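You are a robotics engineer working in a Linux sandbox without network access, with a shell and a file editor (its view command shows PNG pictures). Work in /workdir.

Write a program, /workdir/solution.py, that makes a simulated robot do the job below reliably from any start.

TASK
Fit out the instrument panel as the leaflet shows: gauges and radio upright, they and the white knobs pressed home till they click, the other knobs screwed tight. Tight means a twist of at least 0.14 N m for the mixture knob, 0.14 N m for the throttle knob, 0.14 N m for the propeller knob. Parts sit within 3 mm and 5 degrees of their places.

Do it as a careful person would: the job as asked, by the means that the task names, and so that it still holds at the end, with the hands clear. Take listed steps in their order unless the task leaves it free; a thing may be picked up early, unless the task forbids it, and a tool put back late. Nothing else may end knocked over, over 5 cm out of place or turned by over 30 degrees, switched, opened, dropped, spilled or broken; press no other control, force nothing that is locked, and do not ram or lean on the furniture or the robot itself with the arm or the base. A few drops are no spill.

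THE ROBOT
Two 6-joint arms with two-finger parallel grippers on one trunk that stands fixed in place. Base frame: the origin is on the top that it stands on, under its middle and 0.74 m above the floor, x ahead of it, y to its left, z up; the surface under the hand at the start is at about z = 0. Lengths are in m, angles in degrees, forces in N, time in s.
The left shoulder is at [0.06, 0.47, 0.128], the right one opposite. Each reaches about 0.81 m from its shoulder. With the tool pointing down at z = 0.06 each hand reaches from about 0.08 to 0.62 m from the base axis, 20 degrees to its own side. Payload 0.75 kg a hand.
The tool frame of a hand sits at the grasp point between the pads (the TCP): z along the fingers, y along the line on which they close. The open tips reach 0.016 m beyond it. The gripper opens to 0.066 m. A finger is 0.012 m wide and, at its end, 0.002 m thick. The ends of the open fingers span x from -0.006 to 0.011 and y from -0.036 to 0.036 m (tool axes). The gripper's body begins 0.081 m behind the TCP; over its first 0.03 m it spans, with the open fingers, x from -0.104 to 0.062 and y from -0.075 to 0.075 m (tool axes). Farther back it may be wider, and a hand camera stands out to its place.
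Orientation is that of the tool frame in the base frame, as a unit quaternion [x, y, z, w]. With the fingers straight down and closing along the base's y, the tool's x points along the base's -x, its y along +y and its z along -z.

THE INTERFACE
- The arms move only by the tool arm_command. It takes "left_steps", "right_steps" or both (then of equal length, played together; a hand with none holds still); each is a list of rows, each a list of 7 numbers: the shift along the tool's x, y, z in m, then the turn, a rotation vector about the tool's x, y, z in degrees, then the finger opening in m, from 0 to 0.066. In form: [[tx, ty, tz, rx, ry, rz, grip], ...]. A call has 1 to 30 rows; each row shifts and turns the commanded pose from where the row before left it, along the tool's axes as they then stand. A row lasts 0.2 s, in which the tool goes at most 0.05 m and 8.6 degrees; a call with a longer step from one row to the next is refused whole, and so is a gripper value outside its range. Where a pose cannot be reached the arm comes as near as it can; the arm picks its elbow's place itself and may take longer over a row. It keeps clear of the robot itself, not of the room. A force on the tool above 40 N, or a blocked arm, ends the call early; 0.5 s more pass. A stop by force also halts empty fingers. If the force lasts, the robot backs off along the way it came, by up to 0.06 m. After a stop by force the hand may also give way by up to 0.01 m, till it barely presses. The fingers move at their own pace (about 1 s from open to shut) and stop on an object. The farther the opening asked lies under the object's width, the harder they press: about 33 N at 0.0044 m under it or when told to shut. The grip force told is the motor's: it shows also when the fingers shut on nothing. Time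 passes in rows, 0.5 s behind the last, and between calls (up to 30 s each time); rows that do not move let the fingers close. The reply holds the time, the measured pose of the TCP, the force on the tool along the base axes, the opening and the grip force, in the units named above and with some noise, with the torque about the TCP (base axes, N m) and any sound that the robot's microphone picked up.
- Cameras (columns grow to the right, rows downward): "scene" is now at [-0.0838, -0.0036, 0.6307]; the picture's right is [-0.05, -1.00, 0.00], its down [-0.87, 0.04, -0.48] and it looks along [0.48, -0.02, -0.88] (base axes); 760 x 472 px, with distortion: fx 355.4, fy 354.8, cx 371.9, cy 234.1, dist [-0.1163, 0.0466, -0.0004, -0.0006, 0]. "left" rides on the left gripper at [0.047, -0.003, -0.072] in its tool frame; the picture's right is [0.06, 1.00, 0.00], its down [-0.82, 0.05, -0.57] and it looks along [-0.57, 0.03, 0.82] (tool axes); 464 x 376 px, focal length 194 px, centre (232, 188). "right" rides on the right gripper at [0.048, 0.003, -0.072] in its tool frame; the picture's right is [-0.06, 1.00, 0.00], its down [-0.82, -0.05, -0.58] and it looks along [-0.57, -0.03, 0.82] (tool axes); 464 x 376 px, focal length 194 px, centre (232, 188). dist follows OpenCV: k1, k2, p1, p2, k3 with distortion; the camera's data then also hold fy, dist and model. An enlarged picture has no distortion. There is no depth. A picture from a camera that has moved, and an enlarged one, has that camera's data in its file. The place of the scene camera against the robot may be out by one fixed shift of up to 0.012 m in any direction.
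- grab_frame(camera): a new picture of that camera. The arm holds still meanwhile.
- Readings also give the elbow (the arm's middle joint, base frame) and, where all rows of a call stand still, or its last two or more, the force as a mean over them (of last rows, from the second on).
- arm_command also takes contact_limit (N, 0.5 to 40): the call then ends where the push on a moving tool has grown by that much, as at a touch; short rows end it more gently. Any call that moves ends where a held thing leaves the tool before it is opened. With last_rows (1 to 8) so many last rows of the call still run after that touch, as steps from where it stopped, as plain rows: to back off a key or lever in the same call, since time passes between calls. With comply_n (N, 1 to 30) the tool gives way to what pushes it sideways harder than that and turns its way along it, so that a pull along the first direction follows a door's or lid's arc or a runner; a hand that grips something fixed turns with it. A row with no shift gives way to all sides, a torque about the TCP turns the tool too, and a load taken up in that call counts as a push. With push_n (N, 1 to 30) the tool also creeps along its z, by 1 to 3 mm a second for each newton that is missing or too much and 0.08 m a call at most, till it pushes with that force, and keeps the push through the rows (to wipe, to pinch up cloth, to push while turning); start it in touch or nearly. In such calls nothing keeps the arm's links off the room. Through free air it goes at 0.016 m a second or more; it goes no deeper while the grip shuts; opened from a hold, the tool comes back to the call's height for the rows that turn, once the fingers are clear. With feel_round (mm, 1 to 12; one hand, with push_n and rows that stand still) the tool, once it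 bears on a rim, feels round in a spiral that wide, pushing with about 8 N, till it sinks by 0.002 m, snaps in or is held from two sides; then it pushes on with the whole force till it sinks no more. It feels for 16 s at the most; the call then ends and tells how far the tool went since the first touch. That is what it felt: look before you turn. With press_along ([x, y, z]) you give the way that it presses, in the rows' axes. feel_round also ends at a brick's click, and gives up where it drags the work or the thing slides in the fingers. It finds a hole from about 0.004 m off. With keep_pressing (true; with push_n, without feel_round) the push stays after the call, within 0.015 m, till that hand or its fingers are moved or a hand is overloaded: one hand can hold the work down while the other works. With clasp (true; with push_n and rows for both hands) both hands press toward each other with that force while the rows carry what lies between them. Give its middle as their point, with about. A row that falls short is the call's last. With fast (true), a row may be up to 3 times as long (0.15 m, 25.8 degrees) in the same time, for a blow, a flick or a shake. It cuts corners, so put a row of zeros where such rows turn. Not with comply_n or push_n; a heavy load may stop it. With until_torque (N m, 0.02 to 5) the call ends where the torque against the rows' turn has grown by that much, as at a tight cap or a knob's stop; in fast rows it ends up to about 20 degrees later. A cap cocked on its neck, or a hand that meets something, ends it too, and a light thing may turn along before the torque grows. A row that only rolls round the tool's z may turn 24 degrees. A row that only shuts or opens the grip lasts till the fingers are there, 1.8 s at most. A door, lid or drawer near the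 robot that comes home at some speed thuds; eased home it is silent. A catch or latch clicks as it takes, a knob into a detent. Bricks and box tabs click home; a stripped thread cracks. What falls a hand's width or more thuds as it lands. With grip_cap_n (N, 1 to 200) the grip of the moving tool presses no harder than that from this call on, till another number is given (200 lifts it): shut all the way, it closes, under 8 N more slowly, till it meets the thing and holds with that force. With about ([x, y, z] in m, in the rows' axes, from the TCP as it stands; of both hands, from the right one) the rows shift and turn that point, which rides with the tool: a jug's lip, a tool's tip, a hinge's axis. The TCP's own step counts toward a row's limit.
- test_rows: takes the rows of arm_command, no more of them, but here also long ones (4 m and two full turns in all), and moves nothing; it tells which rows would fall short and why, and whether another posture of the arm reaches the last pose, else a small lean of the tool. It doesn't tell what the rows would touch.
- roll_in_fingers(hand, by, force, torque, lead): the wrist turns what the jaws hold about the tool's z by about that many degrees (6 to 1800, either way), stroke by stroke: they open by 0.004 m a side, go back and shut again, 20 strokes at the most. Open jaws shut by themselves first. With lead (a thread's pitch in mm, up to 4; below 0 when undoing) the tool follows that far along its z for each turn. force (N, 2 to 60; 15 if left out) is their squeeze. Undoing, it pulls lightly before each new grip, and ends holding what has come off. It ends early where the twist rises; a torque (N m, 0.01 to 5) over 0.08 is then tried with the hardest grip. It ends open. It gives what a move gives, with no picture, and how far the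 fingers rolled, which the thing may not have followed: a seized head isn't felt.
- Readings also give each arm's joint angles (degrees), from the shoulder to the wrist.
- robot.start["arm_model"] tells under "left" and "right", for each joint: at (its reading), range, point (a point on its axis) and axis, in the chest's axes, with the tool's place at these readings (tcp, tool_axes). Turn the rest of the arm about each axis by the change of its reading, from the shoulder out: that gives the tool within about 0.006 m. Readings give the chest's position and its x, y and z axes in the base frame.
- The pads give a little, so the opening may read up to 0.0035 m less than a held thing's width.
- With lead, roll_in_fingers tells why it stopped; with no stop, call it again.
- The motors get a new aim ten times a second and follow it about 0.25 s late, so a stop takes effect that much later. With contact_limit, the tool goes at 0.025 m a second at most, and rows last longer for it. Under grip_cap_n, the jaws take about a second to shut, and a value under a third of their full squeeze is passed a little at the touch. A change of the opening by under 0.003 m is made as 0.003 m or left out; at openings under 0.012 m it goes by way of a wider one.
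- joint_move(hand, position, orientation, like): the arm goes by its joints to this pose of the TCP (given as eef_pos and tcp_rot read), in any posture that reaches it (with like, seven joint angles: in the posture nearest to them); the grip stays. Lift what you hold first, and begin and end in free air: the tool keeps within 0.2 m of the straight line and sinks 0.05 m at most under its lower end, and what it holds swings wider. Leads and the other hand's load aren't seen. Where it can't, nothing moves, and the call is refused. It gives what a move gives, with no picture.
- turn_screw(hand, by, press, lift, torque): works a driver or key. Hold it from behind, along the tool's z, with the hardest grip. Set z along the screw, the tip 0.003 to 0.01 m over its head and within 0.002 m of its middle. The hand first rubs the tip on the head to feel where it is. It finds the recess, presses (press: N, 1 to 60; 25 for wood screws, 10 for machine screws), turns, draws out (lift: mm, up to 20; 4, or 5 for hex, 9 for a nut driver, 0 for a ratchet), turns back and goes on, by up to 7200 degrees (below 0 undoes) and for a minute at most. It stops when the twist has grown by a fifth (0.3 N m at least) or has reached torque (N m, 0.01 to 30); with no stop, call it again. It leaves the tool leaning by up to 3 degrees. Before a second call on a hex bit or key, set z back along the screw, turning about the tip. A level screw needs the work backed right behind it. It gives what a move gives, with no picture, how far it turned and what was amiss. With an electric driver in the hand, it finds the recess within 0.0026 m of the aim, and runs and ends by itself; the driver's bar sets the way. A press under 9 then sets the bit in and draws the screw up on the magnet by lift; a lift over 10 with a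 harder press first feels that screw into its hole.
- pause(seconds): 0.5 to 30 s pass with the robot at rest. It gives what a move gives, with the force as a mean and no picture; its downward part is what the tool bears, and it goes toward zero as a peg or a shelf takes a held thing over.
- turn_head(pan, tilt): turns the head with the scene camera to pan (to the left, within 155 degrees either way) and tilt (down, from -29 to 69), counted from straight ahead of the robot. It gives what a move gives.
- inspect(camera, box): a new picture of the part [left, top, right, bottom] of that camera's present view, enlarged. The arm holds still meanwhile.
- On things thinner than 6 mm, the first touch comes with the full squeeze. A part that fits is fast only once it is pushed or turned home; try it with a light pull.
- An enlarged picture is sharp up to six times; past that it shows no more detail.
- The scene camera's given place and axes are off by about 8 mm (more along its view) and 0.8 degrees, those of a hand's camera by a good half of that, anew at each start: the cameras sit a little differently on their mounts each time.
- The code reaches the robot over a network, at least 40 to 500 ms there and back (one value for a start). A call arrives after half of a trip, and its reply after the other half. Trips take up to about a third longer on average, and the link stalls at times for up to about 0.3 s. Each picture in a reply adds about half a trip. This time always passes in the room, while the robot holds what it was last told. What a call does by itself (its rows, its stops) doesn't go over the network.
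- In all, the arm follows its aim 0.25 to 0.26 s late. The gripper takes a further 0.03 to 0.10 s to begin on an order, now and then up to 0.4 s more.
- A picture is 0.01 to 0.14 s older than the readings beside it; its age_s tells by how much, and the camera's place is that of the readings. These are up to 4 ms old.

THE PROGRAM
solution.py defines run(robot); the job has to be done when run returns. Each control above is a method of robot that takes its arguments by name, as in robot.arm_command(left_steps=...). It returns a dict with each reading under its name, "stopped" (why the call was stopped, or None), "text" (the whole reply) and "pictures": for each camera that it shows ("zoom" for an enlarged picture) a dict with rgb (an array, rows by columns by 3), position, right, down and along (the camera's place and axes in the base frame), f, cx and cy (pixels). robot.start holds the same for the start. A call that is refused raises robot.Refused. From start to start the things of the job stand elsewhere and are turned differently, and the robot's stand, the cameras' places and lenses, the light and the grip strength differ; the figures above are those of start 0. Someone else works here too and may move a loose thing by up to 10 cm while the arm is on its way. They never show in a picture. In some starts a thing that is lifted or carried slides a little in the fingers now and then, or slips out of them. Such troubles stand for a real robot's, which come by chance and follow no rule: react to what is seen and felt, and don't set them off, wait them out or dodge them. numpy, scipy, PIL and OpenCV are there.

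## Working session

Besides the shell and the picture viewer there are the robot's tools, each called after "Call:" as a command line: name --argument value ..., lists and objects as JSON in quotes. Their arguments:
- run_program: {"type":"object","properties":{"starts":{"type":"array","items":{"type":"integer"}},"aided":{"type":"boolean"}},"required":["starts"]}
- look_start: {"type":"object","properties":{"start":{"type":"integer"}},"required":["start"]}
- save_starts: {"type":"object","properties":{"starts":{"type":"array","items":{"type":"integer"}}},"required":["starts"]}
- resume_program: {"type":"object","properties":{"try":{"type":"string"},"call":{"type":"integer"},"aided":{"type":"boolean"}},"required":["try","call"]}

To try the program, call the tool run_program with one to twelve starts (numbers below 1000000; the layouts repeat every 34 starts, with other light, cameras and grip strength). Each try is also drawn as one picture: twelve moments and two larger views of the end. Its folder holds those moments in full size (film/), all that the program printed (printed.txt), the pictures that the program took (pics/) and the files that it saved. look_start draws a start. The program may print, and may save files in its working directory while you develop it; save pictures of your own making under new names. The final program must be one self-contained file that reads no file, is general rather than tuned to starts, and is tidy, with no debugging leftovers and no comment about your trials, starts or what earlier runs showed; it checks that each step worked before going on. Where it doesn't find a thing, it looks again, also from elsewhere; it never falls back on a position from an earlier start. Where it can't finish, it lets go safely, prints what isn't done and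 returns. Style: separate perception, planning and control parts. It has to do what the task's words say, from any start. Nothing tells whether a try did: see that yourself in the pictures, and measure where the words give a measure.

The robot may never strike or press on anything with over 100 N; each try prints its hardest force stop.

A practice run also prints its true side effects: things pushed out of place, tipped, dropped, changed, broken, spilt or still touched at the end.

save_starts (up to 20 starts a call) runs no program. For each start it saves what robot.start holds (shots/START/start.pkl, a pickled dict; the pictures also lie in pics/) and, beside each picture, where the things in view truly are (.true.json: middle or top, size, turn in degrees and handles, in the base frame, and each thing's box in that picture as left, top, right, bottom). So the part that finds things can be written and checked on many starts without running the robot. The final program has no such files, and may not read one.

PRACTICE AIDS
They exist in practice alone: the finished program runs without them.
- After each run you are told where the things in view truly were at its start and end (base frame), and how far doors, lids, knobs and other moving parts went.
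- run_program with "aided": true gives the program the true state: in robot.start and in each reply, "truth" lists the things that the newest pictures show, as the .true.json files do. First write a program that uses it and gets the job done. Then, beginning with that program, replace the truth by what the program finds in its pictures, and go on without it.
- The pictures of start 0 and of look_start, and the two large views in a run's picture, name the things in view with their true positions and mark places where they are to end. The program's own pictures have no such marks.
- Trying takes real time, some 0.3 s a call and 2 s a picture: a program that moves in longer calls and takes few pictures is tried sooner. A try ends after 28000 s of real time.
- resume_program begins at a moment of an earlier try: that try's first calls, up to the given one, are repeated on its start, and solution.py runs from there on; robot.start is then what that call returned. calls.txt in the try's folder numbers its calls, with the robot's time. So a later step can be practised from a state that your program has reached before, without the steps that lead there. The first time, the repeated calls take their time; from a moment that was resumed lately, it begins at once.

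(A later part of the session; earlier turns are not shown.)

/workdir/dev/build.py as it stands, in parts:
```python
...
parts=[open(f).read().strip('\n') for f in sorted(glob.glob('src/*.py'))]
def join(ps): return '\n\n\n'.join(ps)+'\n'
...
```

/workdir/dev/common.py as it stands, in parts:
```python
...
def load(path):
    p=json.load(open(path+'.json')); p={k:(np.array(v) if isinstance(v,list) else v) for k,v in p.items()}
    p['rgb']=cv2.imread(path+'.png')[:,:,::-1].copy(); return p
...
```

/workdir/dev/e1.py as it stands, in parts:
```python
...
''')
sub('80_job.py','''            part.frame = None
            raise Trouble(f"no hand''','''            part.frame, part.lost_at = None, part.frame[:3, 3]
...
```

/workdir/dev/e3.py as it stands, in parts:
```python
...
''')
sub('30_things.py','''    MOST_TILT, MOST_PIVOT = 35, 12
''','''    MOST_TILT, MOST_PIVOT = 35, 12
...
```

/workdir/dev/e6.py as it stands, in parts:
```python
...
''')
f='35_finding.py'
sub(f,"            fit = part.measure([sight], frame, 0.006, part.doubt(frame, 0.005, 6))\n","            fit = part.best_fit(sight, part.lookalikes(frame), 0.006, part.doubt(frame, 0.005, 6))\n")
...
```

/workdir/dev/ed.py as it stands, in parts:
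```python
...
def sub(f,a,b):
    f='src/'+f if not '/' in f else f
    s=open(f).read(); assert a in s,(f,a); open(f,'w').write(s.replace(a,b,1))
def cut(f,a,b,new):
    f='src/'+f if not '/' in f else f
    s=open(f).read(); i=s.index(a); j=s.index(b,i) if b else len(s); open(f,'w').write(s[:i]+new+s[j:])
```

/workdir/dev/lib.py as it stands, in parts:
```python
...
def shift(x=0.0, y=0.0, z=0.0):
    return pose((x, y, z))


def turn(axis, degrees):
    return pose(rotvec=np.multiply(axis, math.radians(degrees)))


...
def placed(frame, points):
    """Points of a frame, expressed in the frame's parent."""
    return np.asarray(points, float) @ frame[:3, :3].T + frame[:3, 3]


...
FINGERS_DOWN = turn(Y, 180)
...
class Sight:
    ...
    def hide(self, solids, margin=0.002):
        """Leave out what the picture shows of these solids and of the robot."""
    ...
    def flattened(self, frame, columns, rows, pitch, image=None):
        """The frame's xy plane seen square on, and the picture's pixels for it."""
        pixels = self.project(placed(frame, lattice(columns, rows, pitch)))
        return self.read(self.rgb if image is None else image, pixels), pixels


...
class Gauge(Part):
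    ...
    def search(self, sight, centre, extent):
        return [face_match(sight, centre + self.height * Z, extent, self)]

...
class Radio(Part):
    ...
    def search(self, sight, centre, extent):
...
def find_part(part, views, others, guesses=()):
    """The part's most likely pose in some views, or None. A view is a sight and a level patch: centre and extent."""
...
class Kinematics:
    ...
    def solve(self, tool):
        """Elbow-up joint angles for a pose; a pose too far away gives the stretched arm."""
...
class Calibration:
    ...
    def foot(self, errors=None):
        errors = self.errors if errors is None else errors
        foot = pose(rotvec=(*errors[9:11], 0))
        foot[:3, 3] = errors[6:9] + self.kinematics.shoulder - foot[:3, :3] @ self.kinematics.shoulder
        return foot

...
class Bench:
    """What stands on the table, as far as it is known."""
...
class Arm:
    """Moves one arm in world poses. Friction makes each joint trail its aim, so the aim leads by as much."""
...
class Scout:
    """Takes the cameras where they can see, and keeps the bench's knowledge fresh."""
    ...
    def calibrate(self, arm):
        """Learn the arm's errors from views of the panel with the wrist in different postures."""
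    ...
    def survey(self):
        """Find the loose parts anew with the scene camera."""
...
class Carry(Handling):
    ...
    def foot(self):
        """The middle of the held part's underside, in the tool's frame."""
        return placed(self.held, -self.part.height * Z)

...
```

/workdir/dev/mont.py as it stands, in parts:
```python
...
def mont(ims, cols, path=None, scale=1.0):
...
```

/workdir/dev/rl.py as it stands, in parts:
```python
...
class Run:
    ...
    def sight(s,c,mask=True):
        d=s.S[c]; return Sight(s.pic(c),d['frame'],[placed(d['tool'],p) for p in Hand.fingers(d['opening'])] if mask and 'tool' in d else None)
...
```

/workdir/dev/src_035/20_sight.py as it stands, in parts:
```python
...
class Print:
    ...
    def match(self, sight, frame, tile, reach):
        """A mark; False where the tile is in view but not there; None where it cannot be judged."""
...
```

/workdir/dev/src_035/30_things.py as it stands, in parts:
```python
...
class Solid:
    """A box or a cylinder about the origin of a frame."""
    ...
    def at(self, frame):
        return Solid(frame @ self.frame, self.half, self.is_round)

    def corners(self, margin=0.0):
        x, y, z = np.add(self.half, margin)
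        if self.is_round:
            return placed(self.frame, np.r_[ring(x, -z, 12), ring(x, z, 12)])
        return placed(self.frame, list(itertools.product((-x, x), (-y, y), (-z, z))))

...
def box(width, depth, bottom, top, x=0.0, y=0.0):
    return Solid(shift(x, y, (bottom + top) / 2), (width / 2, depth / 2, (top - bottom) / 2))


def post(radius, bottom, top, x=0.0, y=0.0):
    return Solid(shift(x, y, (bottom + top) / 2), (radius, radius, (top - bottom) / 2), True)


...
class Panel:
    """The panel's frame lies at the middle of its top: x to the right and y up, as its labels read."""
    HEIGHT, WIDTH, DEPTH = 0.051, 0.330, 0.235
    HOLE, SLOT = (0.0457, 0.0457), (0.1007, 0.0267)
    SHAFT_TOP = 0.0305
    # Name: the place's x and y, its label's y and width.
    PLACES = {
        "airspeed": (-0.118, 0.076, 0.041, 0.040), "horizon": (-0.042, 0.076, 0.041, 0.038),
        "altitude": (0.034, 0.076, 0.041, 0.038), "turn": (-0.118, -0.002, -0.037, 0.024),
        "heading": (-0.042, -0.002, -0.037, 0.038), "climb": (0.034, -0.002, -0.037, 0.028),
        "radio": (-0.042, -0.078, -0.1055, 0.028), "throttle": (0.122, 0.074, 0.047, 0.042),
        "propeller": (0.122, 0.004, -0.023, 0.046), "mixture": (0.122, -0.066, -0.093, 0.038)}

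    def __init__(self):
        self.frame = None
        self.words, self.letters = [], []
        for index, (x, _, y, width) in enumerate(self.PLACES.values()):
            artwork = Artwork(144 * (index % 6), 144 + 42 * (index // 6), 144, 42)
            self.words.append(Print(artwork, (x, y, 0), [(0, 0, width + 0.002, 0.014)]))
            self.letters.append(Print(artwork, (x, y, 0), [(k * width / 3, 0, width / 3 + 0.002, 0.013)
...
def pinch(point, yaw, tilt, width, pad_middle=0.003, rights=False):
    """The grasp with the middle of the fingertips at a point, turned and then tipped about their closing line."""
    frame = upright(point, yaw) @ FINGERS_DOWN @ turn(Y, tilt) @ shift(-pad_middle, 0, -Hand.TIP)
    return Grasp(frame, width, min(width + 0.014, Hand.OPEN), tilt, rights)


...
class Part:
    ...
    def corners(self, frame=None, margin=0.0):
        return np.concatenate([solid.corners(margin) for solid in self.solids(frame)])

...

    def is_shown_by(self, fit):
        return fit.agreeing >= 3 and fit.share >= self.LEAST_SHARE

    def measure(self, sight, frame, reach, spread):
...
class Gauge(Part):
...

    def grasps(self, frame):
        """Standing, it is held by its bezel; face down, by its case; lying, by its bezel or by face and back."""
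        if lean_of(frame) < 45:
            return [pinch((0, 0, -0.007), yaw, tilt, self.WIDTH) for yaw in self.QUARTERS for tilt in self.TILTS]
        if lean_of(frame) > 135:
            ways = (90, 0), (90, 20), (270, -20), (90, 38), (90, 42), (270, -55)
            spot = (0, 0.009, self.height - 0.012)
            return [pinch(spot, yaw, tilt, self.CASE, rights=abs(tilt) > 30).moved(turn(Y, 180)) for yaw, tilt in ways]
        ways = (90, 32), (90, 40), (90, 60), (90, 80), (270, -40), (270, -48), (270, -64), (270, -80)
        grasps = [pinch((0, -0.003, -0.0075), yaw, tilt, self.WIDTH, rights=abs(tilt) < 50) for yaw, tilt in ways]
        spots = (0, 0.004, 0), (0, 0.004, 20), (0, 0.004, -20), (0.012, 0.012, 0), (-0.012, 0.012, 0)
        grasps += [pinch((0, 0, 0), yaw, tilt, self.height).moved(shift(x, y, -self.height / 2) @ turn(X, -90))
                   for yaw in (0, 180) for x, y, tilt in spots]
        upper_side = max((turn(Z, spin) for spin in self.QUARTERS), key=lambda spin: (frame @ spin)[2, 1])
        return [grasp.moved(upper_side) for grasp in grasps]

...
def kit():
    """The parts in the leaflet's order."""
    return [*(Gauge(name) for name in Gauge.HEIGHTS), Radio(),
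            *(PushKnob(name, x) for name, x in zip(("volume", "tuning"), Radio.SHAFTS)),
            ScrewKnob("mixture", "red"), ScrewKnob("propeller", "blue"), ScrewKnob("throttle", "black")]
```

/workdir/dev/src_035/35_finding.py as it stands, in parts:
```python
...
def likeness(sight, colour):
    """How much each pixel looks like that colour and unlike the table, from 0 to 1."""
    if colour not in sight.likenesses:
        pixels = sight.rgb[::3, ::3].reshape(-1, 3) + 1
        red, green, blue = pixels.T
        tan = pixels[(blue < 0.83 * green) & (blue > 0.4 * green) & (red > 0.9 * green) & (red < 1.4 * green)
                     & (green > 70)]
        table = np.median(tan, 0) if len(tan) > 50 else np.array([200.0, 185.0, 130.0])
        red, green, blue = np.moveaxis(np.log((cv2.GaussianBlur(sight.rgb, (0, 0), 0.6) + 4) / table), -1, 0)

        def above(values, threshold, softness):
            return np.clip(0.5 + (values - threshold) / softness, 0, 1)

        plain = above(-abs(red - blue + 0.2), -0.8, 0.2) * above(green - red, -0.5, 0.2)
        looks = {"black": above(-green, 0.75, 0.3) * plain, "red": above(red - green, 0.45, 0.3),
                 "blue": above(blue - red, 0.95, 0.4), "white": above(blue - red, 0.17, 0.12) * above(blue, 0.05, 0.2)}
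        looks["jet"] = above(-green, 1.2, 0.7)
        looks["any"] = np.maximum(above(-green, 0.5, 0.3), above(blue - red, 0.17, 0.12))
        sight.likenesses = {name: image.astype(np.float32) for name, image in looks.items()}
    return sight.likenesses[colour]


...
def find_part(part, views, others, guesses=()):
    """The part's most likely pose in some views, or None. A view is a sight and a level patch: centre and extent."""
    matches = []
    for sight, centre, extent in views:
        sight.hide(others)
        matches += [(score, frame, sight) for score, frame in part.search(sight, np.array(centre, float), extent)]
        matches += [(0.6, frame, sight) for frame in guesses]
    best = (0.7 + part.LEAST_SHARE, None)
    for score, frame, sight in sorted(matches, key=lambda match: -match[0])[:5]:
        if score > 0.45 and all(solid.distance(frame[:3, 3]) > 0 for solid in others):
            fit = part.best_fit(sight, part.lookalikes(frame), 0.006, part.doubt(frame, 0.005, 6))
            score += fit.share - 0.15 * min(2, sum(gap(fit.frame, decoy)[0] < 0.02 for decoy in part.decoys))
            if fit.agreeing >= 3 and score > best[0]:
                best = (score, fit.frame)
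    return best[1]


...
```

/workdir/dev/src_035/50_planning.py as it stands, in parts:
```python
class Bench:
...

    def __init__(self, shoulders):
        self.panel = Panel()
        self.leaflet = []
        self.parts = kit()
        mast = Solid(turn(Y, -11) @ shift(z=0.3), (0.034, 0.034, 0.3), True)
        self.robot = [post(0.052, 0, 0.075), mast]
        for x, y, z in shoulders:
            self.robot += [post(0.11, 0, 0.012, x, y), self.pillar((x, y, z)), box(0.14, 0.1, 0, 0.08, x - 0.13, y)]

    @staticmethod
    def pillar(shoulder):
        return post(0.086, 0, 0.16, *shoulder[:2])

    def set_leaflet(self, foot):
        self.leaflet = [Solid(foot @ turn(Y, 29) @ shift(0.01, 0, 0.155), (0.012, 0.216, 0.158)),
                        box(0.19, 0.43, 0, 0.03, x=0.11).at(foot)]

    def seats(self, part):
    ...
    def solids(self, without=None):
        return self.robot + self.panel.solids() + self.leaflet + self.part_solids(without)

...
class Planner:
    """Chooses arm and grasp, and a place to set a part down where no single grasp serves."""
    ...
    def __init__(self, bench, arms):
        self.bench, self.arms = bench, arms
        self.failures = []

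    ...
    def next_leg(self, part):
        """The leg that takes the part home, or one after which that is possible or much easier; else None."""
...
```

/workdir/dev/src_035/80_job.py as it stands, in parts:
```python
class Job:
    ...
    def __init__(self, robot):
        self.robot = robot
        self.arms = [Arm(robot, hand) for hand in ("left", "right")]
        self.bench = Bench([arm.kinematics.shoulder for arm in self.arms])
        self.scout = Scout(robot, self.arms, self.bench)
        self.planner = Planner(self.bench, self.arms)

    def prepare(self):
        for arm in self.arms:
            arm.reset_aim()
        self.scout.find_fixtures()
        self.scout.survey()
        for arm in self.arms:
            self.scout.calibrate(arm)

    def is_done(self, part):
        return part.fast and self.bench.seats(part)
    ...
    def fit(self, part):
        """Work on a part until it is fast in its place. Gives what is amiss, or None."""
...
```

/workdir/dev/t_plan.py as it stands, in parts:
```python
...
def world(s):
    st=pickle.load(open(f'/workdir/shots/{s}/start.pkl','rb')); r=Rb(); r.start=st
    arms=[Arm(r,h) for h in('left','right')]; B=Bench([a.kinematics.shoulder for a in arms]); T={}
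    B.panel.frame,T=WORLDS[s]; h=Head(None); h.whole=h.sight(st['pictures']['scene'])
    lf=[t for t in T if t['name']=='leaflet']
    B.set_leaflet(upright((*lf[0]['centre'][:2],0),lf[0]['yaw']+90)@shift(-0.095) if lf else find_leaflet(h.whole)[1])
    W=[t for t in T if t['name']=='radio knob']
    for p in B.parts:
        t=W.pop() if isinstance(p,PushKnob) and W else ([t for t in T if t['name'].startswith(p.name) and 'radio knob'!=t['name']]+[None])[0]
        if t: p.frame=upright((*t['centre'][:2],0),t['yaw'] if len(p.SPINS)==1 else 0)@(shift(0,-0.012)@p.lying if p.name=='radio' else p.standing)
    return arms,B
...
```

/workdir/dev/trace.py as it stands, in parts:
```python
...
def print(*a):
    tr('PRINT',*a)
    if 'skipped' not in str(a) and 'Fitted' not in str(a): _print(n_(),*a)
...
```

```bash
cd /workdir/src; cat 45_calibration.py; cat ../dev/trace.py | head -70; cd ../dev; cat > t_mask.py <<'E'
from rl import *
R=Run('037_start145')
B=Bench([np.array([0.06,0.47,0.128]),np.array([0.06,-0.47,0.128])])
ims=[]
for c in (397,419):
    c=min(R.files,key=lambda k:abs(k-c)); s=R.sight(c); s.hide(B.robot)
    im=(s.rgb[...,::-1]*(0.45+0.55*s.clear[...,None])).astype(np.uint8); im[...,1]=np.where(s.clear<0.5,np.minimum(255,im[...,1].astype(int)+50),im[...,1]); ims.append(cv2.resize(im,(600,480)))
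mont(ims,2,'/workdir/tmp/m.png',1)
E
python3 t_mask.py
```

```text
class Calibration:
    """How an arm and its camera truly lie against their readings, learnt from views of the panel and the fingertips.

    The errors are six joint offsets, a shift and a tilt of the arm's foot, and a shift and a turn of the camera.
    """

    MOUNTS = {"left": pose((0.0475, -0.0029, -0.0717), (-0.4903, -0.4609, 1.4595)),
              "right": pose((0.0475, 0.0029, -0.0717), (-0.4691, -0.4980, 1.5745))}
    DOUBT = np.array([2.0] * 6 + [0.012, 0.012, 0.003] + [0.008] * 2 + [0.004, 0.004, 0.006] + [0.007] * 3)
    SCATTER = np.array([0.0003] * 3 + [0.0012] * 3)

    def __init__(self, kinematics, hand):
        self.kinematics, self.mount = kinematics, self.MOUNTS[hand]
        self.errors = np.zeros(len(self.DOUBT))
        self.panel_views, self.tip_views = [], []

    def foot(self, errors=None):
        errors = self.errors if errors is None else errors
        foot = pose(rotvec=(*errors[9:11], 0))
        foot[:3, 3] = errors[6:9] + self.kinematics.shoulder - foot[:3, :3] @ self.kinematics.shoulder
        return foot

    def tool(self, q, errors=None):
        errors = self.errors if errors is None else errors
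        return self.foot(errors) @ self.kinematics.forward(q + errors[:6])

    def camera_on_tool(self, errors=None):
        errors = self.errors if errors is None else errors
        return self.mount @ pose(errors[11:14], errors[14:])

    def joints(self, tool):
        return self.kinematics.solve(inverse(self.foot()) @ tool) - self.errors[:6]

    def lifted(self, tool, height):
        """The pose so much higher, leant if the reach demands it."""
        return self.foot() @ self.kinematics.within_reach(inverse(self.foot()) @ shift(z=height) @ tool)

    def weighed(self, sight, fit):
        """A fitted pose in the camera's frame, and the weight that its miss deserves."""
        doubt = np.linalg.inv(fit.information + np.eye(6)) + np.diag(self.SCATTER ** 2)
        return inverse(sight.frame) @ fit.frame, np.linalg.cholesky(np.linalg.inv(doubt)).T

    def see_tips(self, sight, opening):
        """Measure the fingertips in a picture, starting from where the views of the panel put the camera."""
        sight.frame, sight.clear[:] = self.camera_on_tool(), 1
        fits = [fit_pose([sight], shift(z=z), [Hand.tips(opening)], (0.004, 0.002, 0.001), (0.003,) * 3 + (1,) * 3)
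                for z in (0, 0.003, -0.003)]
        self.tip_views.append(self.weighed(sight, max(fits, key=lambda fit: fit.agreeing)))

    def learn(self, panel_frame):
        def misses(errors):
            camera = self.camera_on_tool(errors)
            panel = [weight @ six(inverse(self.tool(q, errors) @ camera @ seen) @ panel_frame)
                     for q, seen, weight in self.panel_views]
            tips = [weight @ six(inverse(camera @ seen)) for seen, weight in self.tip_views]
            return np.concatenate(panel + tips + [errors / self.DOUBT])

        self.errors = least_squares(misses, self.errors, x_scale=self.DOUBT, loss="soft_l1", f_scale=3).x
# ---- dev layer: logging, tracing, part subsets, resume ----
import pickle, time, traceback, copyreg
np.set_printoptions(precision=4,suppress=True,linewidth=170)
ONLY=None; STATE=None; SIGHTS=[]; MOVES=[]; LOG=[]; TR=[]; STATES={}; BASE=[0]
class Log:
    def __init__(s,robot):
        s.r=robot; s.items=[('start',{},s.strip(robot.start))]; s.Refused=robot.Refused; s.start=robot.start; s.truth={}; s.keep(robot.start); s.time=0
    def keep(s,r):
        for t in r.get('truth',[]) or []: s.truth[t['name']]=t
        s.time=r.get('time',getattr(s,'time',0))
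    def strip(s,r):
        d=dict(r); d['pictures']={c:{k:v for k,v in p.items() if k!='rgb'} for c,p in r.get('pictures',{}).items()}
        return d
    def __getattr__(s,name):
        f=getattr(s.r,name)
        def g(**kw):
            t=time.time()
            r=f(**kw); d=s.strip(r); d['real']=time.time()-t
            s.items.append((name,kw,d)); s.keep(r)
            e=[l for l in r.get('text','').split('\n') if l.startswith(('heard','stopped')) and 'None' not in l] if name!='grab_frame' else []
            if r.get('heard') or r.get('stopped'): tr('      !',r.get('heard'),str(r.get('stopped')).split(';')[0].replace('(the readings are from after the stop)','')[:110])
            return r
        return g
    def save(s):
        for n,o in(('log',s.items),('sights',SIGHTS),('moves',MOVES),('states',STATES)): pickle.dump(o,open(n+'.pkl','wb'))
        open('trace.txt','w').write('\n'.join(TR)+'\n')
def n_(): return len(LOG[0].items)-1
def tr(*a): TR.append('%4d '%n_()+' '.join(str(x) for x in a))
def mm(T): v=six(T); return '['+' '.join('%.1f'%x for x in np.r_[v[:3]*1000,np.degrees(v[3:])])+']'
def at(T): return None if T is None else '(%.0f %.0f %.1f y%.0f l%.1f)'%(*(T[:3,3]*1000),yaw_of(T),lean_of(T))
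def dw(a,b):
    d=a@inverse(b); return '['+' '.join('%.1f'%x for x in np.r_[(a-b)[:3,3]*1000,np.degrees(six(d)[3:])])+']'
def wrap(cls,name,before=None,after=None):
    f=getattr(cls,name)
    def g(self,*a,**k):
        if before: before(self,*a,**k)
        r=f(self,*a,**k)
        if after: after(self,r,*a,**k)
        return r
    setattr(cls,name,g)
wrap(Arm,'look',after=lambda s,r,*a,**k: SIGHTS.append(dict(call=n_(),hand=s.hand,frame=r.frame,tool=s.tool,q=s.q,opening=s.opening)))
wrap(Head,'look',after=lambda s,r,*a,**k: SIGHTS.append(dict(call=n_(),frame=r.frame)))
wrap(Arm,'send',after=lambda s,r,aims,**o: MOVES.append(dict(call=n_(),hand=s.hand,aim=aims[-1],q=s.q,tool=s.tool,way=s.way.copy(),ok=r,opt=o,n=len(aims))))
def force(arm): return np.round(LOG[0].items[-1][2].get(arm.hand+'_wrist_force',[0]),0)
wrap(Arm,'settle',after=lambda s,r,goal,*a,**k: tr('      settle',dw(s.tool,goal)))
wrap(Arm,'nudge',after=lambda s,r,goal,*a,**k: NUDGE and tr('       nudge',dw(s.tool,goal),force(s)))
NUDGE=False
wrap(Arm,'travel',after=lambda s,r,goal,*a,**k: tr('      travel',s.hand,at(goal@FINGERS_DOWN),dw(s.tool,goal)))
wrap(Arm,'press',after=lambda s,r,q,f: tr('      press',f,force(s),at(s.tool@FINGERS_DOWN)))
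wrap(Arm,'feel_round',after=lambda s,r: tr('      felt',LOG[0].items[-1][2].get('the %s tool went since the first touch'%s.hand)))
wrap(Arm,'set_grip',after=lambda s,r,o,**k: tr('      grip',round(o,4),'->',s.opening))
wrap(Arm,'twist',after=lambda s,r,a,*b,**k: tr('      twist',round(a),'->',round(s.twist_angle,1),k,at(s.tool@FINGERS_DOWN)))
def _m(s,r,sights,frame,reach,spread):
    if len(TR) and DEPTH[0]==0: tr('      measure',s.name,'%.1f/%.1f'%(r.agreeing,r.in_view),at(r.frame),'moved',dw(r.frame,frame)); SIGHTS[-1].setdefault('fits',[]).append((s.name,frame,r.frame))
DEPTH=[0]; FITS=[]
wrap(Part,'measure',after=lambda s,r,*a: FITS.append(r))
_cm=Handling.measure
def cm(s,frames,reach,spread):
    FITS.clear()
    try: return _cm(s,frames,reach,spread)
    finally:
        if FITS: _m(s.part,max(FITS,key=lambda f:f.merit(frames[0])),None,frames[0],reach,spread)
Handling.measure=cm
_fp=find_part
def find_part(part,*a):
    DEPTH[0]+=1
    try: r=_fp(part,*a)
    finally: DEPTH[0]-=1
    T=[t for t in (LOG[0].items[-1][2].get('truth') or [])+list(LOG[0].truth.values()) if t['name'].split()[0]==part.name.split()[0] and 'radio knob'!=t['name']]
    tr('    found',part.name,at(r),'truth',(T[0]['centre'],T[0]['yaw']) if T else ''); SIGHTS[-1].setdefault('fits',[]).append((part.name,r,r))Traceback (most recent call last):
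  File "/workdir/dev/t_mask.py", line 6, in <module>
    c=min(R.files,key=lambda k:abs(k-c)); s=R.sight(c); s.hide(B.robot)
                                            ~~~~~~~^^^
  File "/workdir/dev/rl.py", line 18, in sight
    d=s.S[c]; return Sight(s.pic(c),d['frame'],[placed(d['tool'],p) for p in Hand.fingers(d['opening'])] if mask and 'tool' in d else None)
                     ~~~~~^^^^^^^^^^^^^^^^^^^^^^^^^^^^^^^^^^^^^^^^^^^^^^^^^^^^^^^^^^^^^^^^^^^^^^^^^^^^^^^^^^^^^^^^^^^^^^^^^^^^^^^^^^^^^^^^^
  File "/workdir/dev/lib.py", line 132, in __init__
    self.hide([])
    ~~~~~~~~~^^^^
  File "/workdir/dev/lib.py", line 158, in hide
    for corners in [*self.blinds, *(solid.corners(margin) for solid in solids)]:
                   ^^^^^^^^^^^^^^^^^^^^^^^^^^^^^^^^^^^^^^^^^^^^^^^^^^^^^^^^^^^^
TypeError: Value after * must be an iterable, not NoneType
```

View /workdir/tmp/m.png

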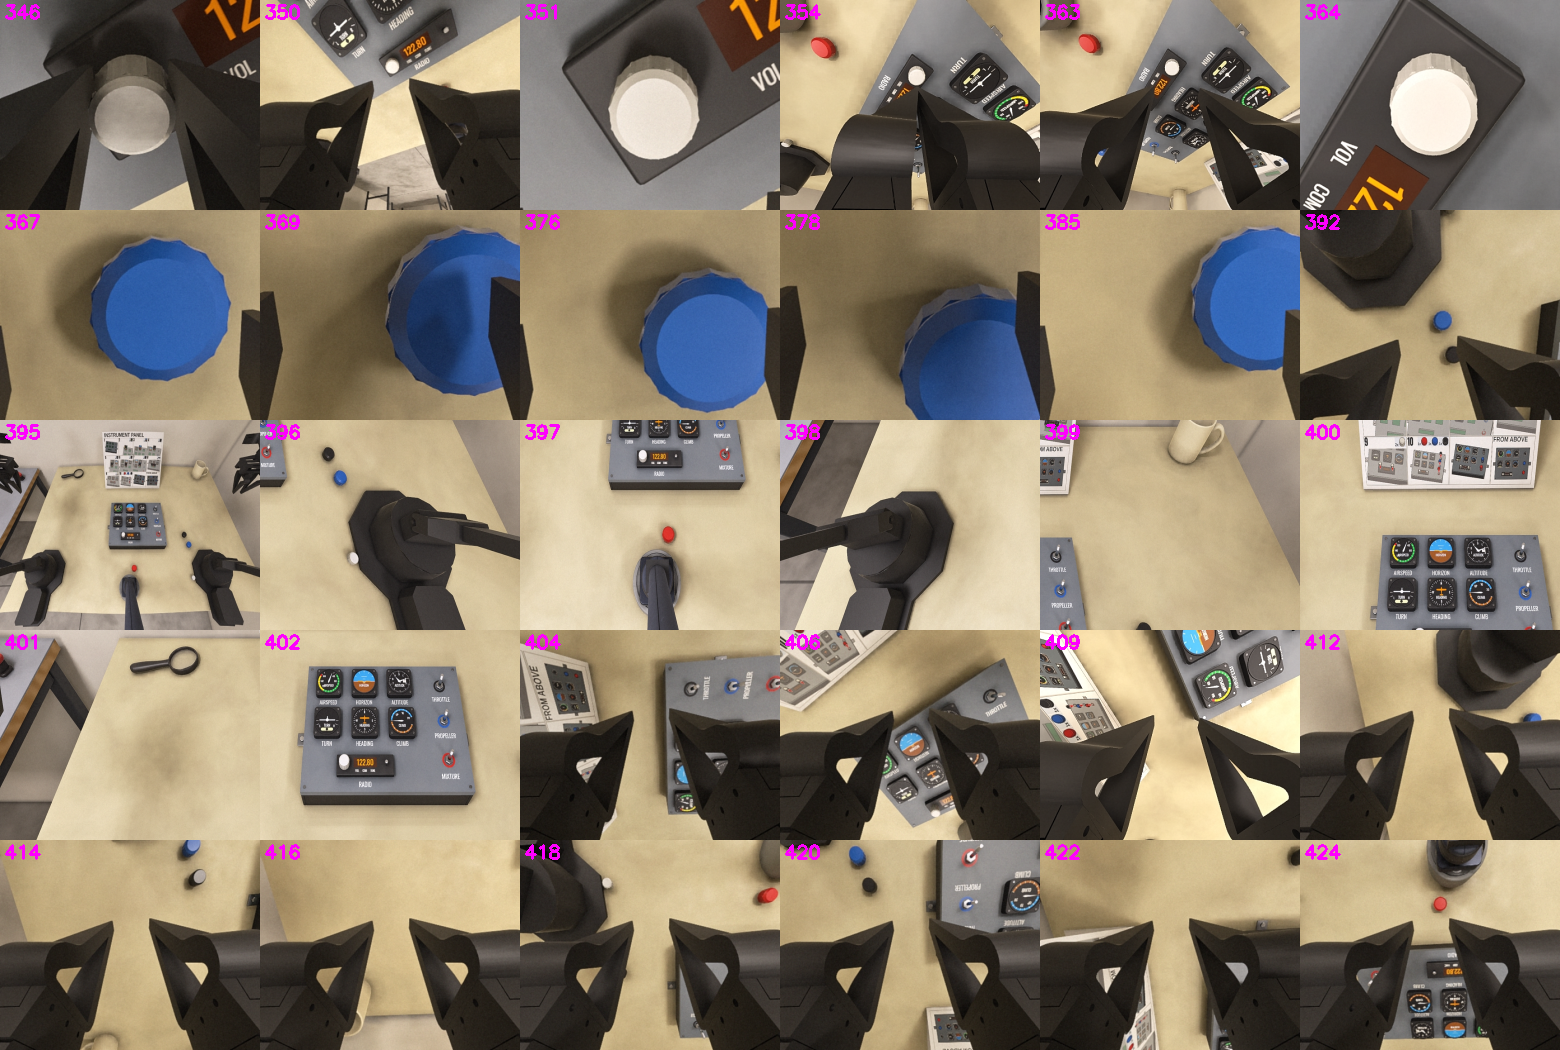

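```bash
cd /workdir/dev; sed -i "s/if mask and 'tool' in d else None)/if mask and 'tool' in d else ())/" rl.py; python3 t_mask.py && echo ok; sed -n 70,140p trace.py | cut -c1-220
```

```text
ok
    tr('    found',part.name,at(r),'truth',(T[0]['centre'],T[0]['yaw']) if T else ''); SIGHTS[-1].setdefault('fits',[]).append((part.name,r,r))
    return r
wrap(Scout,'panel_seen_by',after=lambda s,r,*a,**k: tr('      panel',dw(r,s.bench.panel.frame)))
wrap(Scout,'find_fixtures',after=lambda s,r: tr('panel',at(s.bench.panel.frame),'leaflet',at(s.bench.leaflet[1].frame)))
wrap(Scout,'calibrate',after=lambda s,r,a: tr('calibrated',a.hand,a.calibration.errors[:6].round(1),(a.calibration.errors[6:14]*1000).round(1),np.degrees(a.calibration.errors[14:]).round(1),'res %.1f'%(1000*max(np.linalg
wrap(Pressing,'run',before=lambda s: tr('    press_on_face'))
wrap(Handling,'check_seat',before=lambda s: tr('    check_seat'),after=lambda s,r: tr('      seat',dw(s.part.frame,s.bench.panel.frame@s.part.home)))
for _n in('survey','sweep','search_panel','look_round'): wrap(Scout,_n,before=lambda s,*a,_n=_n: tr('  '+_n))
wrap(Carry,'run',before=lambda s: tr('  LEG',s.part.name,s.arm.hand,'tilt',s.grasp.tilt,'w',s.grasp.width,'merit %.0f'%s.leg.merit,at(s.leg.start),'->',at(s.leg.end),'home' if s.leg.ends_home else ''))
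for _n in [n for n,v in vars(Carry).items() if callable(v) and not n.startswith('_') and n not in('run','measure','regauge','check_grip','tool_for','has_clicked','lies_below','regrip','offer','stroke','spot','hover','sin
    wrap(Carry,_n,before=lambda s,*a,_n=_n,**k: tr('    '+_n))
wrap(Carry,'lies_below',after=lambda s,r,h,home: tr('      over home',dw(s.arm.tool@s.held,home)))
def state(job):
    A=[{k:v for k,v in vars(a).items() if k not in('robot','calibration','kinematics')} for a in job.arms]
    C=[{k:v for k,v in vars(a.calibration).items() if k!='kinematics'} for a in job.arms]
    st=dict(job.robot.start); st.pop('truth',None)
    st['pictures']={c:dict(p,rgb=None,shape=np.shape(p['rgb'])) for c,p in st['pictures'].items()}
    return pickle.dumps(dict(arms=A,cal=C,start=st,panel=job.bench.panel.frame,leaflet=[vars(s) for s in job.bench.leaflet],parts=[(p.frame,p.fast) for p in job.bench.parts],head=job.scout.head.error))
_fit=Job.fit
def fit(self,part):
    if ONLY and part.name.split()[0] not in ONLY or self.is_done(part): return None if self.is_done(part) else 'skipped'
    STATES[n_()+BASE[0]]=state(self); tr('PART',part.name,'call',n_()+BASE[0],'t=%.0f'%LOG[0].time,'real %.0f'%(time.time()-T0)); r=_fit(self,part); LOG[0].save(); return r
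Job.fit=fit
_step=Job.step
def step(self,part):
    try: return _step(self,part)
    except Trouble: raise
    except Exception: _print(traceback.format_exc()[-900:]); raise
Job.step=step
_fa=find_askew
def find_askew(part,*a):
    r=_fa(part,*a); T=[t for t in (LOG[0].items[-1][2].get('truth') or []) if t['name'].split()[0]==part.name.split()[0] and 'radio knob'!=t['name']]
    tr('    askew',part.name,at(r),'truth',(T[0]['centre'],T[0]['yaw'],T[0]['tilt']) if T else ''); return r
_ft=find_tumbled
def find_tumbled(part,*a):
    r=_ft(part,*a); tr('    tumbled',part.name,at(r)); return r
_print=print
def print(*a):
    tr('PRINT',*a)
    if 'skipped' not in str(a) and 'Fitted' not in str(a): _print(n_(),*a)
T0=time.time(); _run=run
def run(robot):
    R=Log(robot); LOG.append(R)
    if STATE:
        S=pickle.loads(base64.b64decode(STATE)); R.start=S['start']
        for p in R.start['pictures'].values(): p['rgb']=np.zeros(p['shape'],np.uint8)
        _fpan=find_panel; globals()['find_panel']=lambda s:S['panel']
        def prepare(job):
            globals()['find_panel']=_fpan
            for a,A,C in zip(job.arms,S['arms'],S['cal']):
                vars(a).update(A); vars(a.calibration).update(C); e=a.calibration.errors
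                if len(e)==15: a.calibration.errors=np.r_[e[:9],0,0,e[9:]]
            job.bench.leaflet=[Solid(**s) for s in S['leaflet']]; job.scout.head.error=S['head']
            for p,(f,k) in zip(job.bench.parts,S['parts']): p.frame,p.fast=f,k
        Job.prepare=prepare
    try: _run(R)
    finally: tr('END t=%.0f'%R.time,'real %.0f'%(time.time()-T0)); R.save()
```

View /workdir/tmp/m.png

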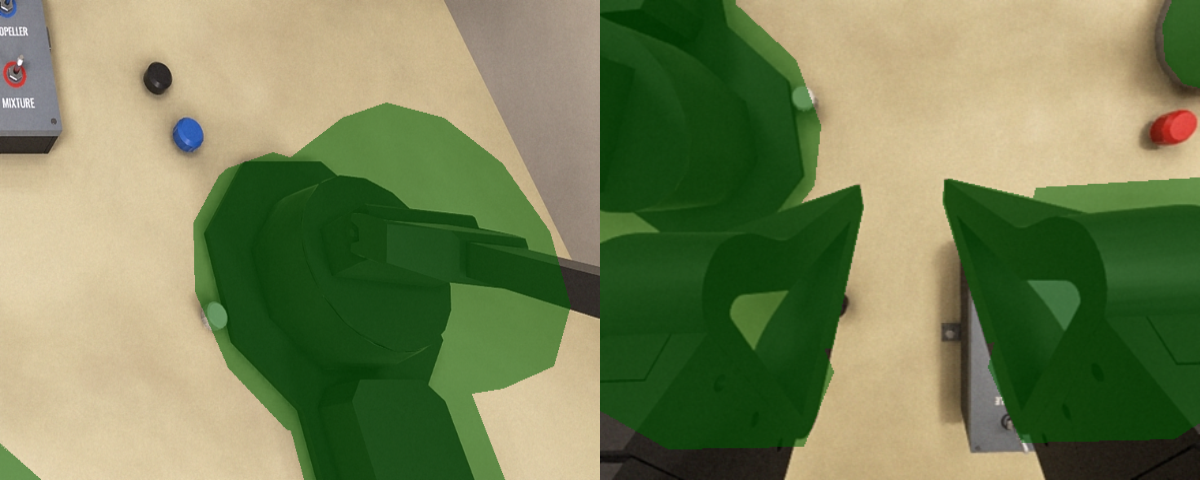

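```bash
cd /workdir/dev; cat > t_foot.py <<'E'
import re,glob,numpy as np
out=[]
for f in sorted(glob.glob('/workdir/runs/03[0145]_*/trace.txt')+glob.glob('/workdir/runs/037_*/trace.txt')):
    A=[];B=[];C={}
    for l in open(f):
        m=re.match(r'\s*1[0-9] +found .*? \((-?\d+) (-?\d+) .*truth \(\[(.*?),(.*?),',l)
        if m and 'radio' not in l: 
            a=np.array([float(m[1]),float(m[2])]); b=1000*np.array([float(m[3]),float(m[4])])
            if np.linalg.norm(a-b)<35: A.append(a); B.append(b)
        m=re.search(r'calibrated (\w+) \[.*?\] \[(.*?)\]',l)
        if m: C[m[1]]=np.array(m[2].split(),float)[:2]
    if len(A)<5 or len(C)<2: continue
    A=np.array(A);B=np.array(B)
    M=np.zeros((2*len(B),3)); M[::2,0]=1; M[1::2,1]=1; M[::2,2]=-B[:,1]; M[1::2,2]=B[:,0]
    p=np.linalg.lstsq(M,(A-B).ravel(),rcond=None)[0]
    for h,y in(('left',470),('right',-470)):
        off=np.array([p[0]-p[2]*y,p[1]+p[2]*60]); out.append(np.r_[off,off-C[h]])
    print(f.split('/')[3],out[-2].round(0),out[-1].round(0)) if '037' in f or 'start9/' in f else 0
out=np.array(out); print(len(out),'rms',np.sqrt((out**2).mean(0)).round(1),'mean',out.mean(0).round(1),'max',np.abs(out).max(0).round(1))
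E
python3 t_foot.py; grep -n "\.robot\b" ../src/*.py | grep -v "self.robot\.\|self.robot =" | cut -c1-170; sed -n '/^class Solid/,$p' ../src/10_geometry.py ../src/20_sight.py | head -60
```

```text
030_start9 [-21.  -2.   8.   0.] [-15.  -2.  -8.  -0.]
037_start145 [  2. -12.   8.   0.] [  3. -12.  -7.   0.]
80 rms [7.1 6.4 4.7 2.3] mean [ 0.8 -1.2 -0.1  0.5] max [21.5 13.7  9.8  5.5]
../src/50_planning.py:17:            self.robot += [post(0.11, 0, 0.012, x, y), self.pillar((x, y, z)), box(0.14, 0.1, 0, 0.08, x - 0.13, y)]
../src/50_planning.py:40:        return self.robot + self.panel.solids() + self.leaflet + self.part_solids(without)
../src/60_arm.py:18:        self.robot, self.hand = robot, hand
../src/60_arm.py:52:            picture = enlarged(self.robot, self.hand, whole, at)
../src/65_head.py:18:        return self.sight(enlarged(self.robot, "scene", self.whole, at))
../src/70_scout.py:78:        others = self.bench.robot + self.bench.leaflet + [solid for arm in self.arms for solid in arm.solids()]
```

```bash
cd /workdir/dev; sed -n '/^class Solid/,/^def rod/p' ../src/*.py | head -50; grep -n "colour" ../src/30_things.py | cut -c1-160; cat > e4.py <<'E'
from ed import *
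cut('50_planning.py','    def __init__(self, shoulders):','    @staticmethod','''    def __init__(self, arms):
        self.panel = Panel()
        self.leaflet = []
        self.parts = kit()
        self.place_robot(arms)

    def place_robot(self, arms):
        """Set the robot's fixed parts where the arms' calibrations put them."""
        nominal = np.array([arm.kinematics.shoulder for arm in arms])
        shoulders = np.array([placed(arm.calibration.foot(), arm.kinematics.shoulder) for arm in arms])
        middle = shift(*(shoulders - nominal).mean(0)[:2])
        mast = Solid(middle @ turn(Y, -11) @ shift(z=0.3), (0.034, 0.034, 0.3), True)
        self.robot = [post(0.052, 0, 0.075).at(middle), mast]
        for x, y, z in shoulders:
            self.robot += [post(0.11, 0, 0.012, x, y), self.pillar((x, y, z)), box(0.14, 0.1, 0, 0.08, x - 0.13, y)]

''')
sub('80_job.py','Bench([arm.kinematics.shoulder for arm in self.arms])','Bench(self.arms)')
sub('80_job.py','''            self.scout.calibrate(arm)
''','''            self.scout.calibrate(arm)
        self.bench.place_robot(self.arms)
''')
sub('35_finding.py','''        looks["jet"] =''','''        looks["white"] *= 1 - looks["blue"]
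        looks["jet"] =''')
sub('35_finding.py','''        sight.hide(others)
        matches += [(score, frame, sight) for''','''        sight.hide([solid for solid in others if not part.stands_out_over(solid)])
        matches += [(score, frame, sight) for''')
sub('30_things.py','''    def is_shown_by(self, fit):
        return fit.agreeing >= 3 and fit.share >= self.LEAST_SHARE
''','''    def stands_out_over(self, solid):
        """Whether a solid can neither hide the part nor be taken for it."""
        return False

    def is_shown_by(self, fit):
        return fit.agreeing >= 3 and fit.share >= self.LEAST_SHARE
''')
sub('30_things.py','''    def grasps(self, frame):
        return [pinch((0, 0, -0.0115''','''    def stands_out_over(self, solid):
        return self.colour != "black" and solid.corners()[:, 2].max() < self.height - 0.002

    def grasps(self, frame):
        return [pinch((0, 0, -0.0115''')
E
python3 e4.py; python3 build.py; sed -i 's/Bench(\[a.kinematics.shoulder for a in arms\])/Bench(arms)/' t_plan.py; sed -i "s/            job.bench.leaflet=\[Solid/            job.bench.place_robot(job.arms); job.bench.leaflet=[Solid/" trace.py; grep -l "Bench(\[" *.py
cat > t_near2.py <<'E'
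from t_plan import *
rng=np.random.default_rng(0)
for s,name in((9,'tuning'),(9,'volume'),(31,'propeller'),(27,'throttle'),(20,'tuning'),(20,'volume')):
    out=[]
    for k in range(12):
        arms,B=world(s); p=[p for p in B.parts if p.name.startswith(name)][0]
        if p.frame is None or min(np.linalg.norm((p.frame[:3,3]-a.kinematics.shoulder)[:2]) for a in arms)>0.145: break
        off=rng.normal(0,(.007,.0065)); res=rng.normal(0,(.0047,.0025))
        for a in arms: a.calibration.errors[6:8]=off-res; a.calibration.errors[:6]=rng.normal(0,1.2,6)
        B.place_robot(arms); B.panel.frame=shift(*off)@B.panel.frame
        for q in B.parts:
            if q.frame is not None: q.frame=shift(*off)@q.frame
        for q in B.parts[:B.parts.index(p)]: q.frame=B.panel.frame@q.home
        leg=Planner(B,arms).next_leg(p); out.append('NONE' if leg is None else '%d(%d)'%(leg.grasp.tilt,leg.merit))
    print(s,name,*out,flush=True)
E
python3 t_near2.py
```

```text
class Solid:
    """A box or a cylinder about the origin of a frame."""
    frame: np.ndarray
    half: tuple
    is_round: bool = False

    def at(self, frame):
        return Solid(frame @ self.frame, self.half, self.is_round)

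    def corners(self, margin=0.0):
        x, y, z = np.add(self.half, margin)
        if self.is_round:
            return placed(self.frame, np.r_[ring(x, -z, 12), ring(x, z, 12)])
        return placed(self.frame, list(itertools.product((-x, x), (-y, y), (-z, z))))

    def bevelled(self, bevel):
        """The corners of the box with its edges bevelled."""
        signs = np.array(list(itertools.product((-1, 1), repeat=3)))
        return placed(self.frame, np.concatenate([signs * (self.half - bevel * (1 - axis)) for axis in np.eye(3)]))

    def distance(self, points):
        local = np.abs(placed(inverse(self.frame), points))
        if self.is_round:
            beyond = np.stack([np.hypot(local[..., 0], local[..., 1]), local[..., 2]], -1) - self.half[1:]
        else:
            beyond = local - self.half
        return np.linalg.norm(np.maximum(beyond, 0), axis=-1) + np.minimum(beyond.max(-1), 0)


def box(width, depth, bottom, top, x=0.0, y=0.0):
    return Solid(shift(x, y, (bottom + top) / 2), (width / 2, depth / 2, (top - bottom) / 2))


def post(radius, bottom, top, x=0.0, y=0.0):
    return Solid(shift(x, y, (bottom + top) / 2), (radius, radius, (top - bottom) / 2), True)


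def rod(radius, start, end):
310:    def search_tumbled(self, sight, centre, extent, colour):
315:                for match in silhouette_matches(sight, centre, extent, postures, colour, self.corners(np.eye(4)))[:2]]
368:    def __init__(self, name, colour, height, profile, home, entry):
371:        self.colour, self.radius, self.body = colour, profile[1][0], np.r_[top, shoulder, foot]
383:        return silhouette_matches(sight, centre, extent, [self.standing], self.colour, self.body[::3])
400:    def __init__(self, name, colour):
403:        super().__init__(name, colour, 0.020, profile, home, self.THREAD + 0.002)
e4.py
exp6.py
expbase.py
final_a.py
final_b.py
t_body2.py
t_find.py
t_find2.py
t_mask.py
t_tum.py
9 tuning
9 volume NONE 35(21) 35(18) NONE 35(21) NONE NONE NONE 35(18) 35(17) 35(15) 35(16)
31 propeller 35(26) 35(26) 35(24) 24(28) 35(26) NONE 35(26) 35(26) 35(26) 24(28) 24(28) 35(26)
27 throttle 35(26) 24(28) 24(27) 24(28) 35(26) 35(26) 24(28) 24(28) 35(26) 24(28) 24(28) 35(26)
20 tuning
20 volume 24(26) 24(28) 24(24) 24(27) 24(26) 35(23) 24(26) 24(24) 24(28) 24(24) 24(25) 24(28)
```

```bash
cd /workdir/dev; cat > t_plate.py <<'E'
from rl import *
R=Run('037_start145'); ims=[]
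for c,z in((397,0.012),(419,0.012)):
    c=min(R.files,key=lambda k:abs(k-c)); s=R.sight(c)
    F=shift(0.063,-0.482,z); im,_=s.flattened(F,640,640,0.0005); im=np.ascontiguousarray(np.clip((im[...,::-1]/255)**0.6*255,0,255).astype(np.uint8))
    for r,col in((0.11,(0,255,0)),(0.10,(0,0,255)),(0.086,(255,0,0))): cv2.circle(im,(320,320),int(r/0.0005),col,1,cv2.LINE_AA)
    ims.append(im)
mont(ims,2,'/workdir/tmp/m.png',1)
E
python3 t_plate.py
```

```text
(no output)
```

View /workdir/tmp/m.png

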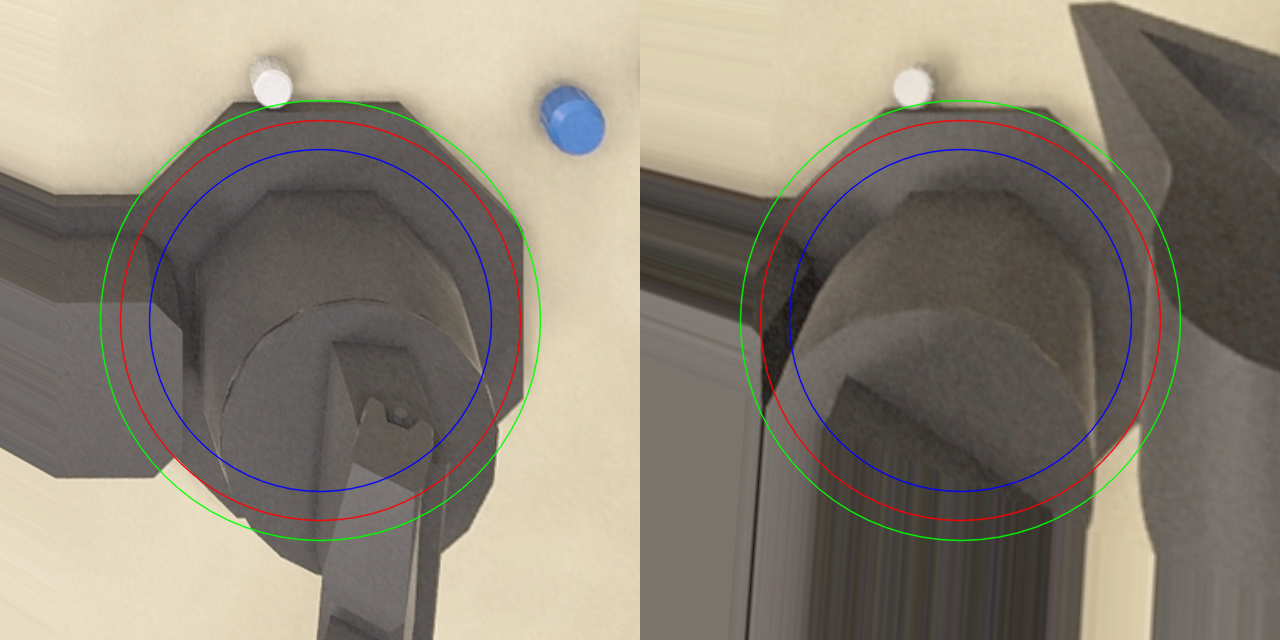

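```bash
cd /workdir/dev; cat > e5.py <<'E'
from ed import *
sub('50_planning.py','''            self.robot += [post(0.11, 0, 0.012, x, y), self.pillar((x, y, z)), box(0.14, 0.1, 0, 0.08, x - 0.13, y)]''',
'''            self.robot += [post(0.104, 0, 0.012, x, y), self.pillar((x, y, z)), box(0.14, 0.1, 0, 0.08, x - 0.13, y)]''')
sub('80_job.py','''        self.scout.survey()
        for arm in self.arms:
            self.scout.calibrate(arm)
        self.bench.place_robot(self.arms)
''','''        for arm in self.arms:
            self.scout.calibrate(arm)
        self.bench.place_robot(self.arms)
        self.scout.survey()
''')
E
python3 e5.py; python3 build.py; python3 t_near2.py
cat > t_surv.py <<'E'
from rl import *
from multiprocessing import Pool
class Rb: pass
def one(d):
    R=Run(os.path.basename(d)+'') if False else Run.__new__(Run); Run.__init__(R,os.path.basename(d)) if len(glob.glob(d+'*'))==1 else None
    if not hasattr(R,'L'): return ''
    S=pickle.load(open(d+'/states.pkl','rb')); S=pickle.loads(S[min(S)]); r=Rb(); r.start=S['start']
    for p in r.start['pictures'].values(): p['rgb']=np.zeros(p['shape'],np.uint8)
    arms=[Arm(r,h) for h in('left','right')]
    for a,C in zip(arms,S['cal']):
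        vars(a.calibration).update(C); a.q=a.kinematics.solve(shift(0.27,math.copysign(0.5,a.kinematics.shoulder[1]),0.3)@FINGERS_DOWN)
    B=Bench(arms); B.panel.frame=S['panel']; B.leaflet=[Solid(**s) for s in S['leaflet']]
    calls=[c for c in sorted(R.S) if 'tool' not in R.S[c]]; first=min(c for c in R.S if 'tool' in R.S[c]); calls=[c for c in calls if c<first][-6:]
    views=[(R.sight(c),*p) for c,p in zip(calls,Scout.PATCHES)]
    T={}
    for n,k,x in R.L[:first]:
        for t in x.get('truth') or []: T[(t['name'],tuple(np.round(t['centre'],2)))]=t
    out=[]; AS=[s for a in arms for s in a.solids()]
    for p,(old,_) in zip(B.parts,S['parts']):
        p.frame=find_part(p,views,B.solids()+AS)
        nm='radio knob' if isinstance(p,PushKnob) else 'radio module' if p.name=='radio' else p.name
        def st(f): return 'none' if f is None else 'ok' if min([np.linalg.norm(f[:2,3]-t['centre'][:2]) for t in T.values() if t['name']==nm]+[1])<0.035 else 'WRONG'
        if (st(old),st(p.frame))!=('ok','ok'): out.append(f'{p.name}:{st(old)}->{st(p.frame)}')
    return os.path.basename(d)+' '+' '.join(out) if out else ''
if __name__=='__main__':
    ds=[os.path.dirname(f) for f in sorted(glob.glob('/workdir/runs/03[01457]_*/states.pkl'))]
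    with Pool(os.cpu_count()) as P: res=P.map(one,ds)
    print(len(ds)); print('\n'.join(x for x in res if x))
E
OMP_NUM_THREADS=1 timeout 550 python3 t_surv.py
```

```text
9 tuning
9 volume NONE 35(21) 35(21) 35(21) 35(21) 35(21) NONE 35(16) 35(21) 35(21) 35(21) 35(21)
31 propeller 35(26) 35(26) 35(24) 24(28) 35(26) NONE 35(26) 35(26) 35(26) 24(28) 24(28) 35(26)
27 throttle 35(26) 24(28) 24(27) 24(28) 35(26) 35(26) 24(28) 24(28) 35(26) 24(28) 24(28) 35(26)
20 tuning
20 volume 24(26) 24(28) 24(24) 24(27) 24(26) 35(23) 24(26) 24(24) 24(28) 24(24) 24(25) 24(28)
```

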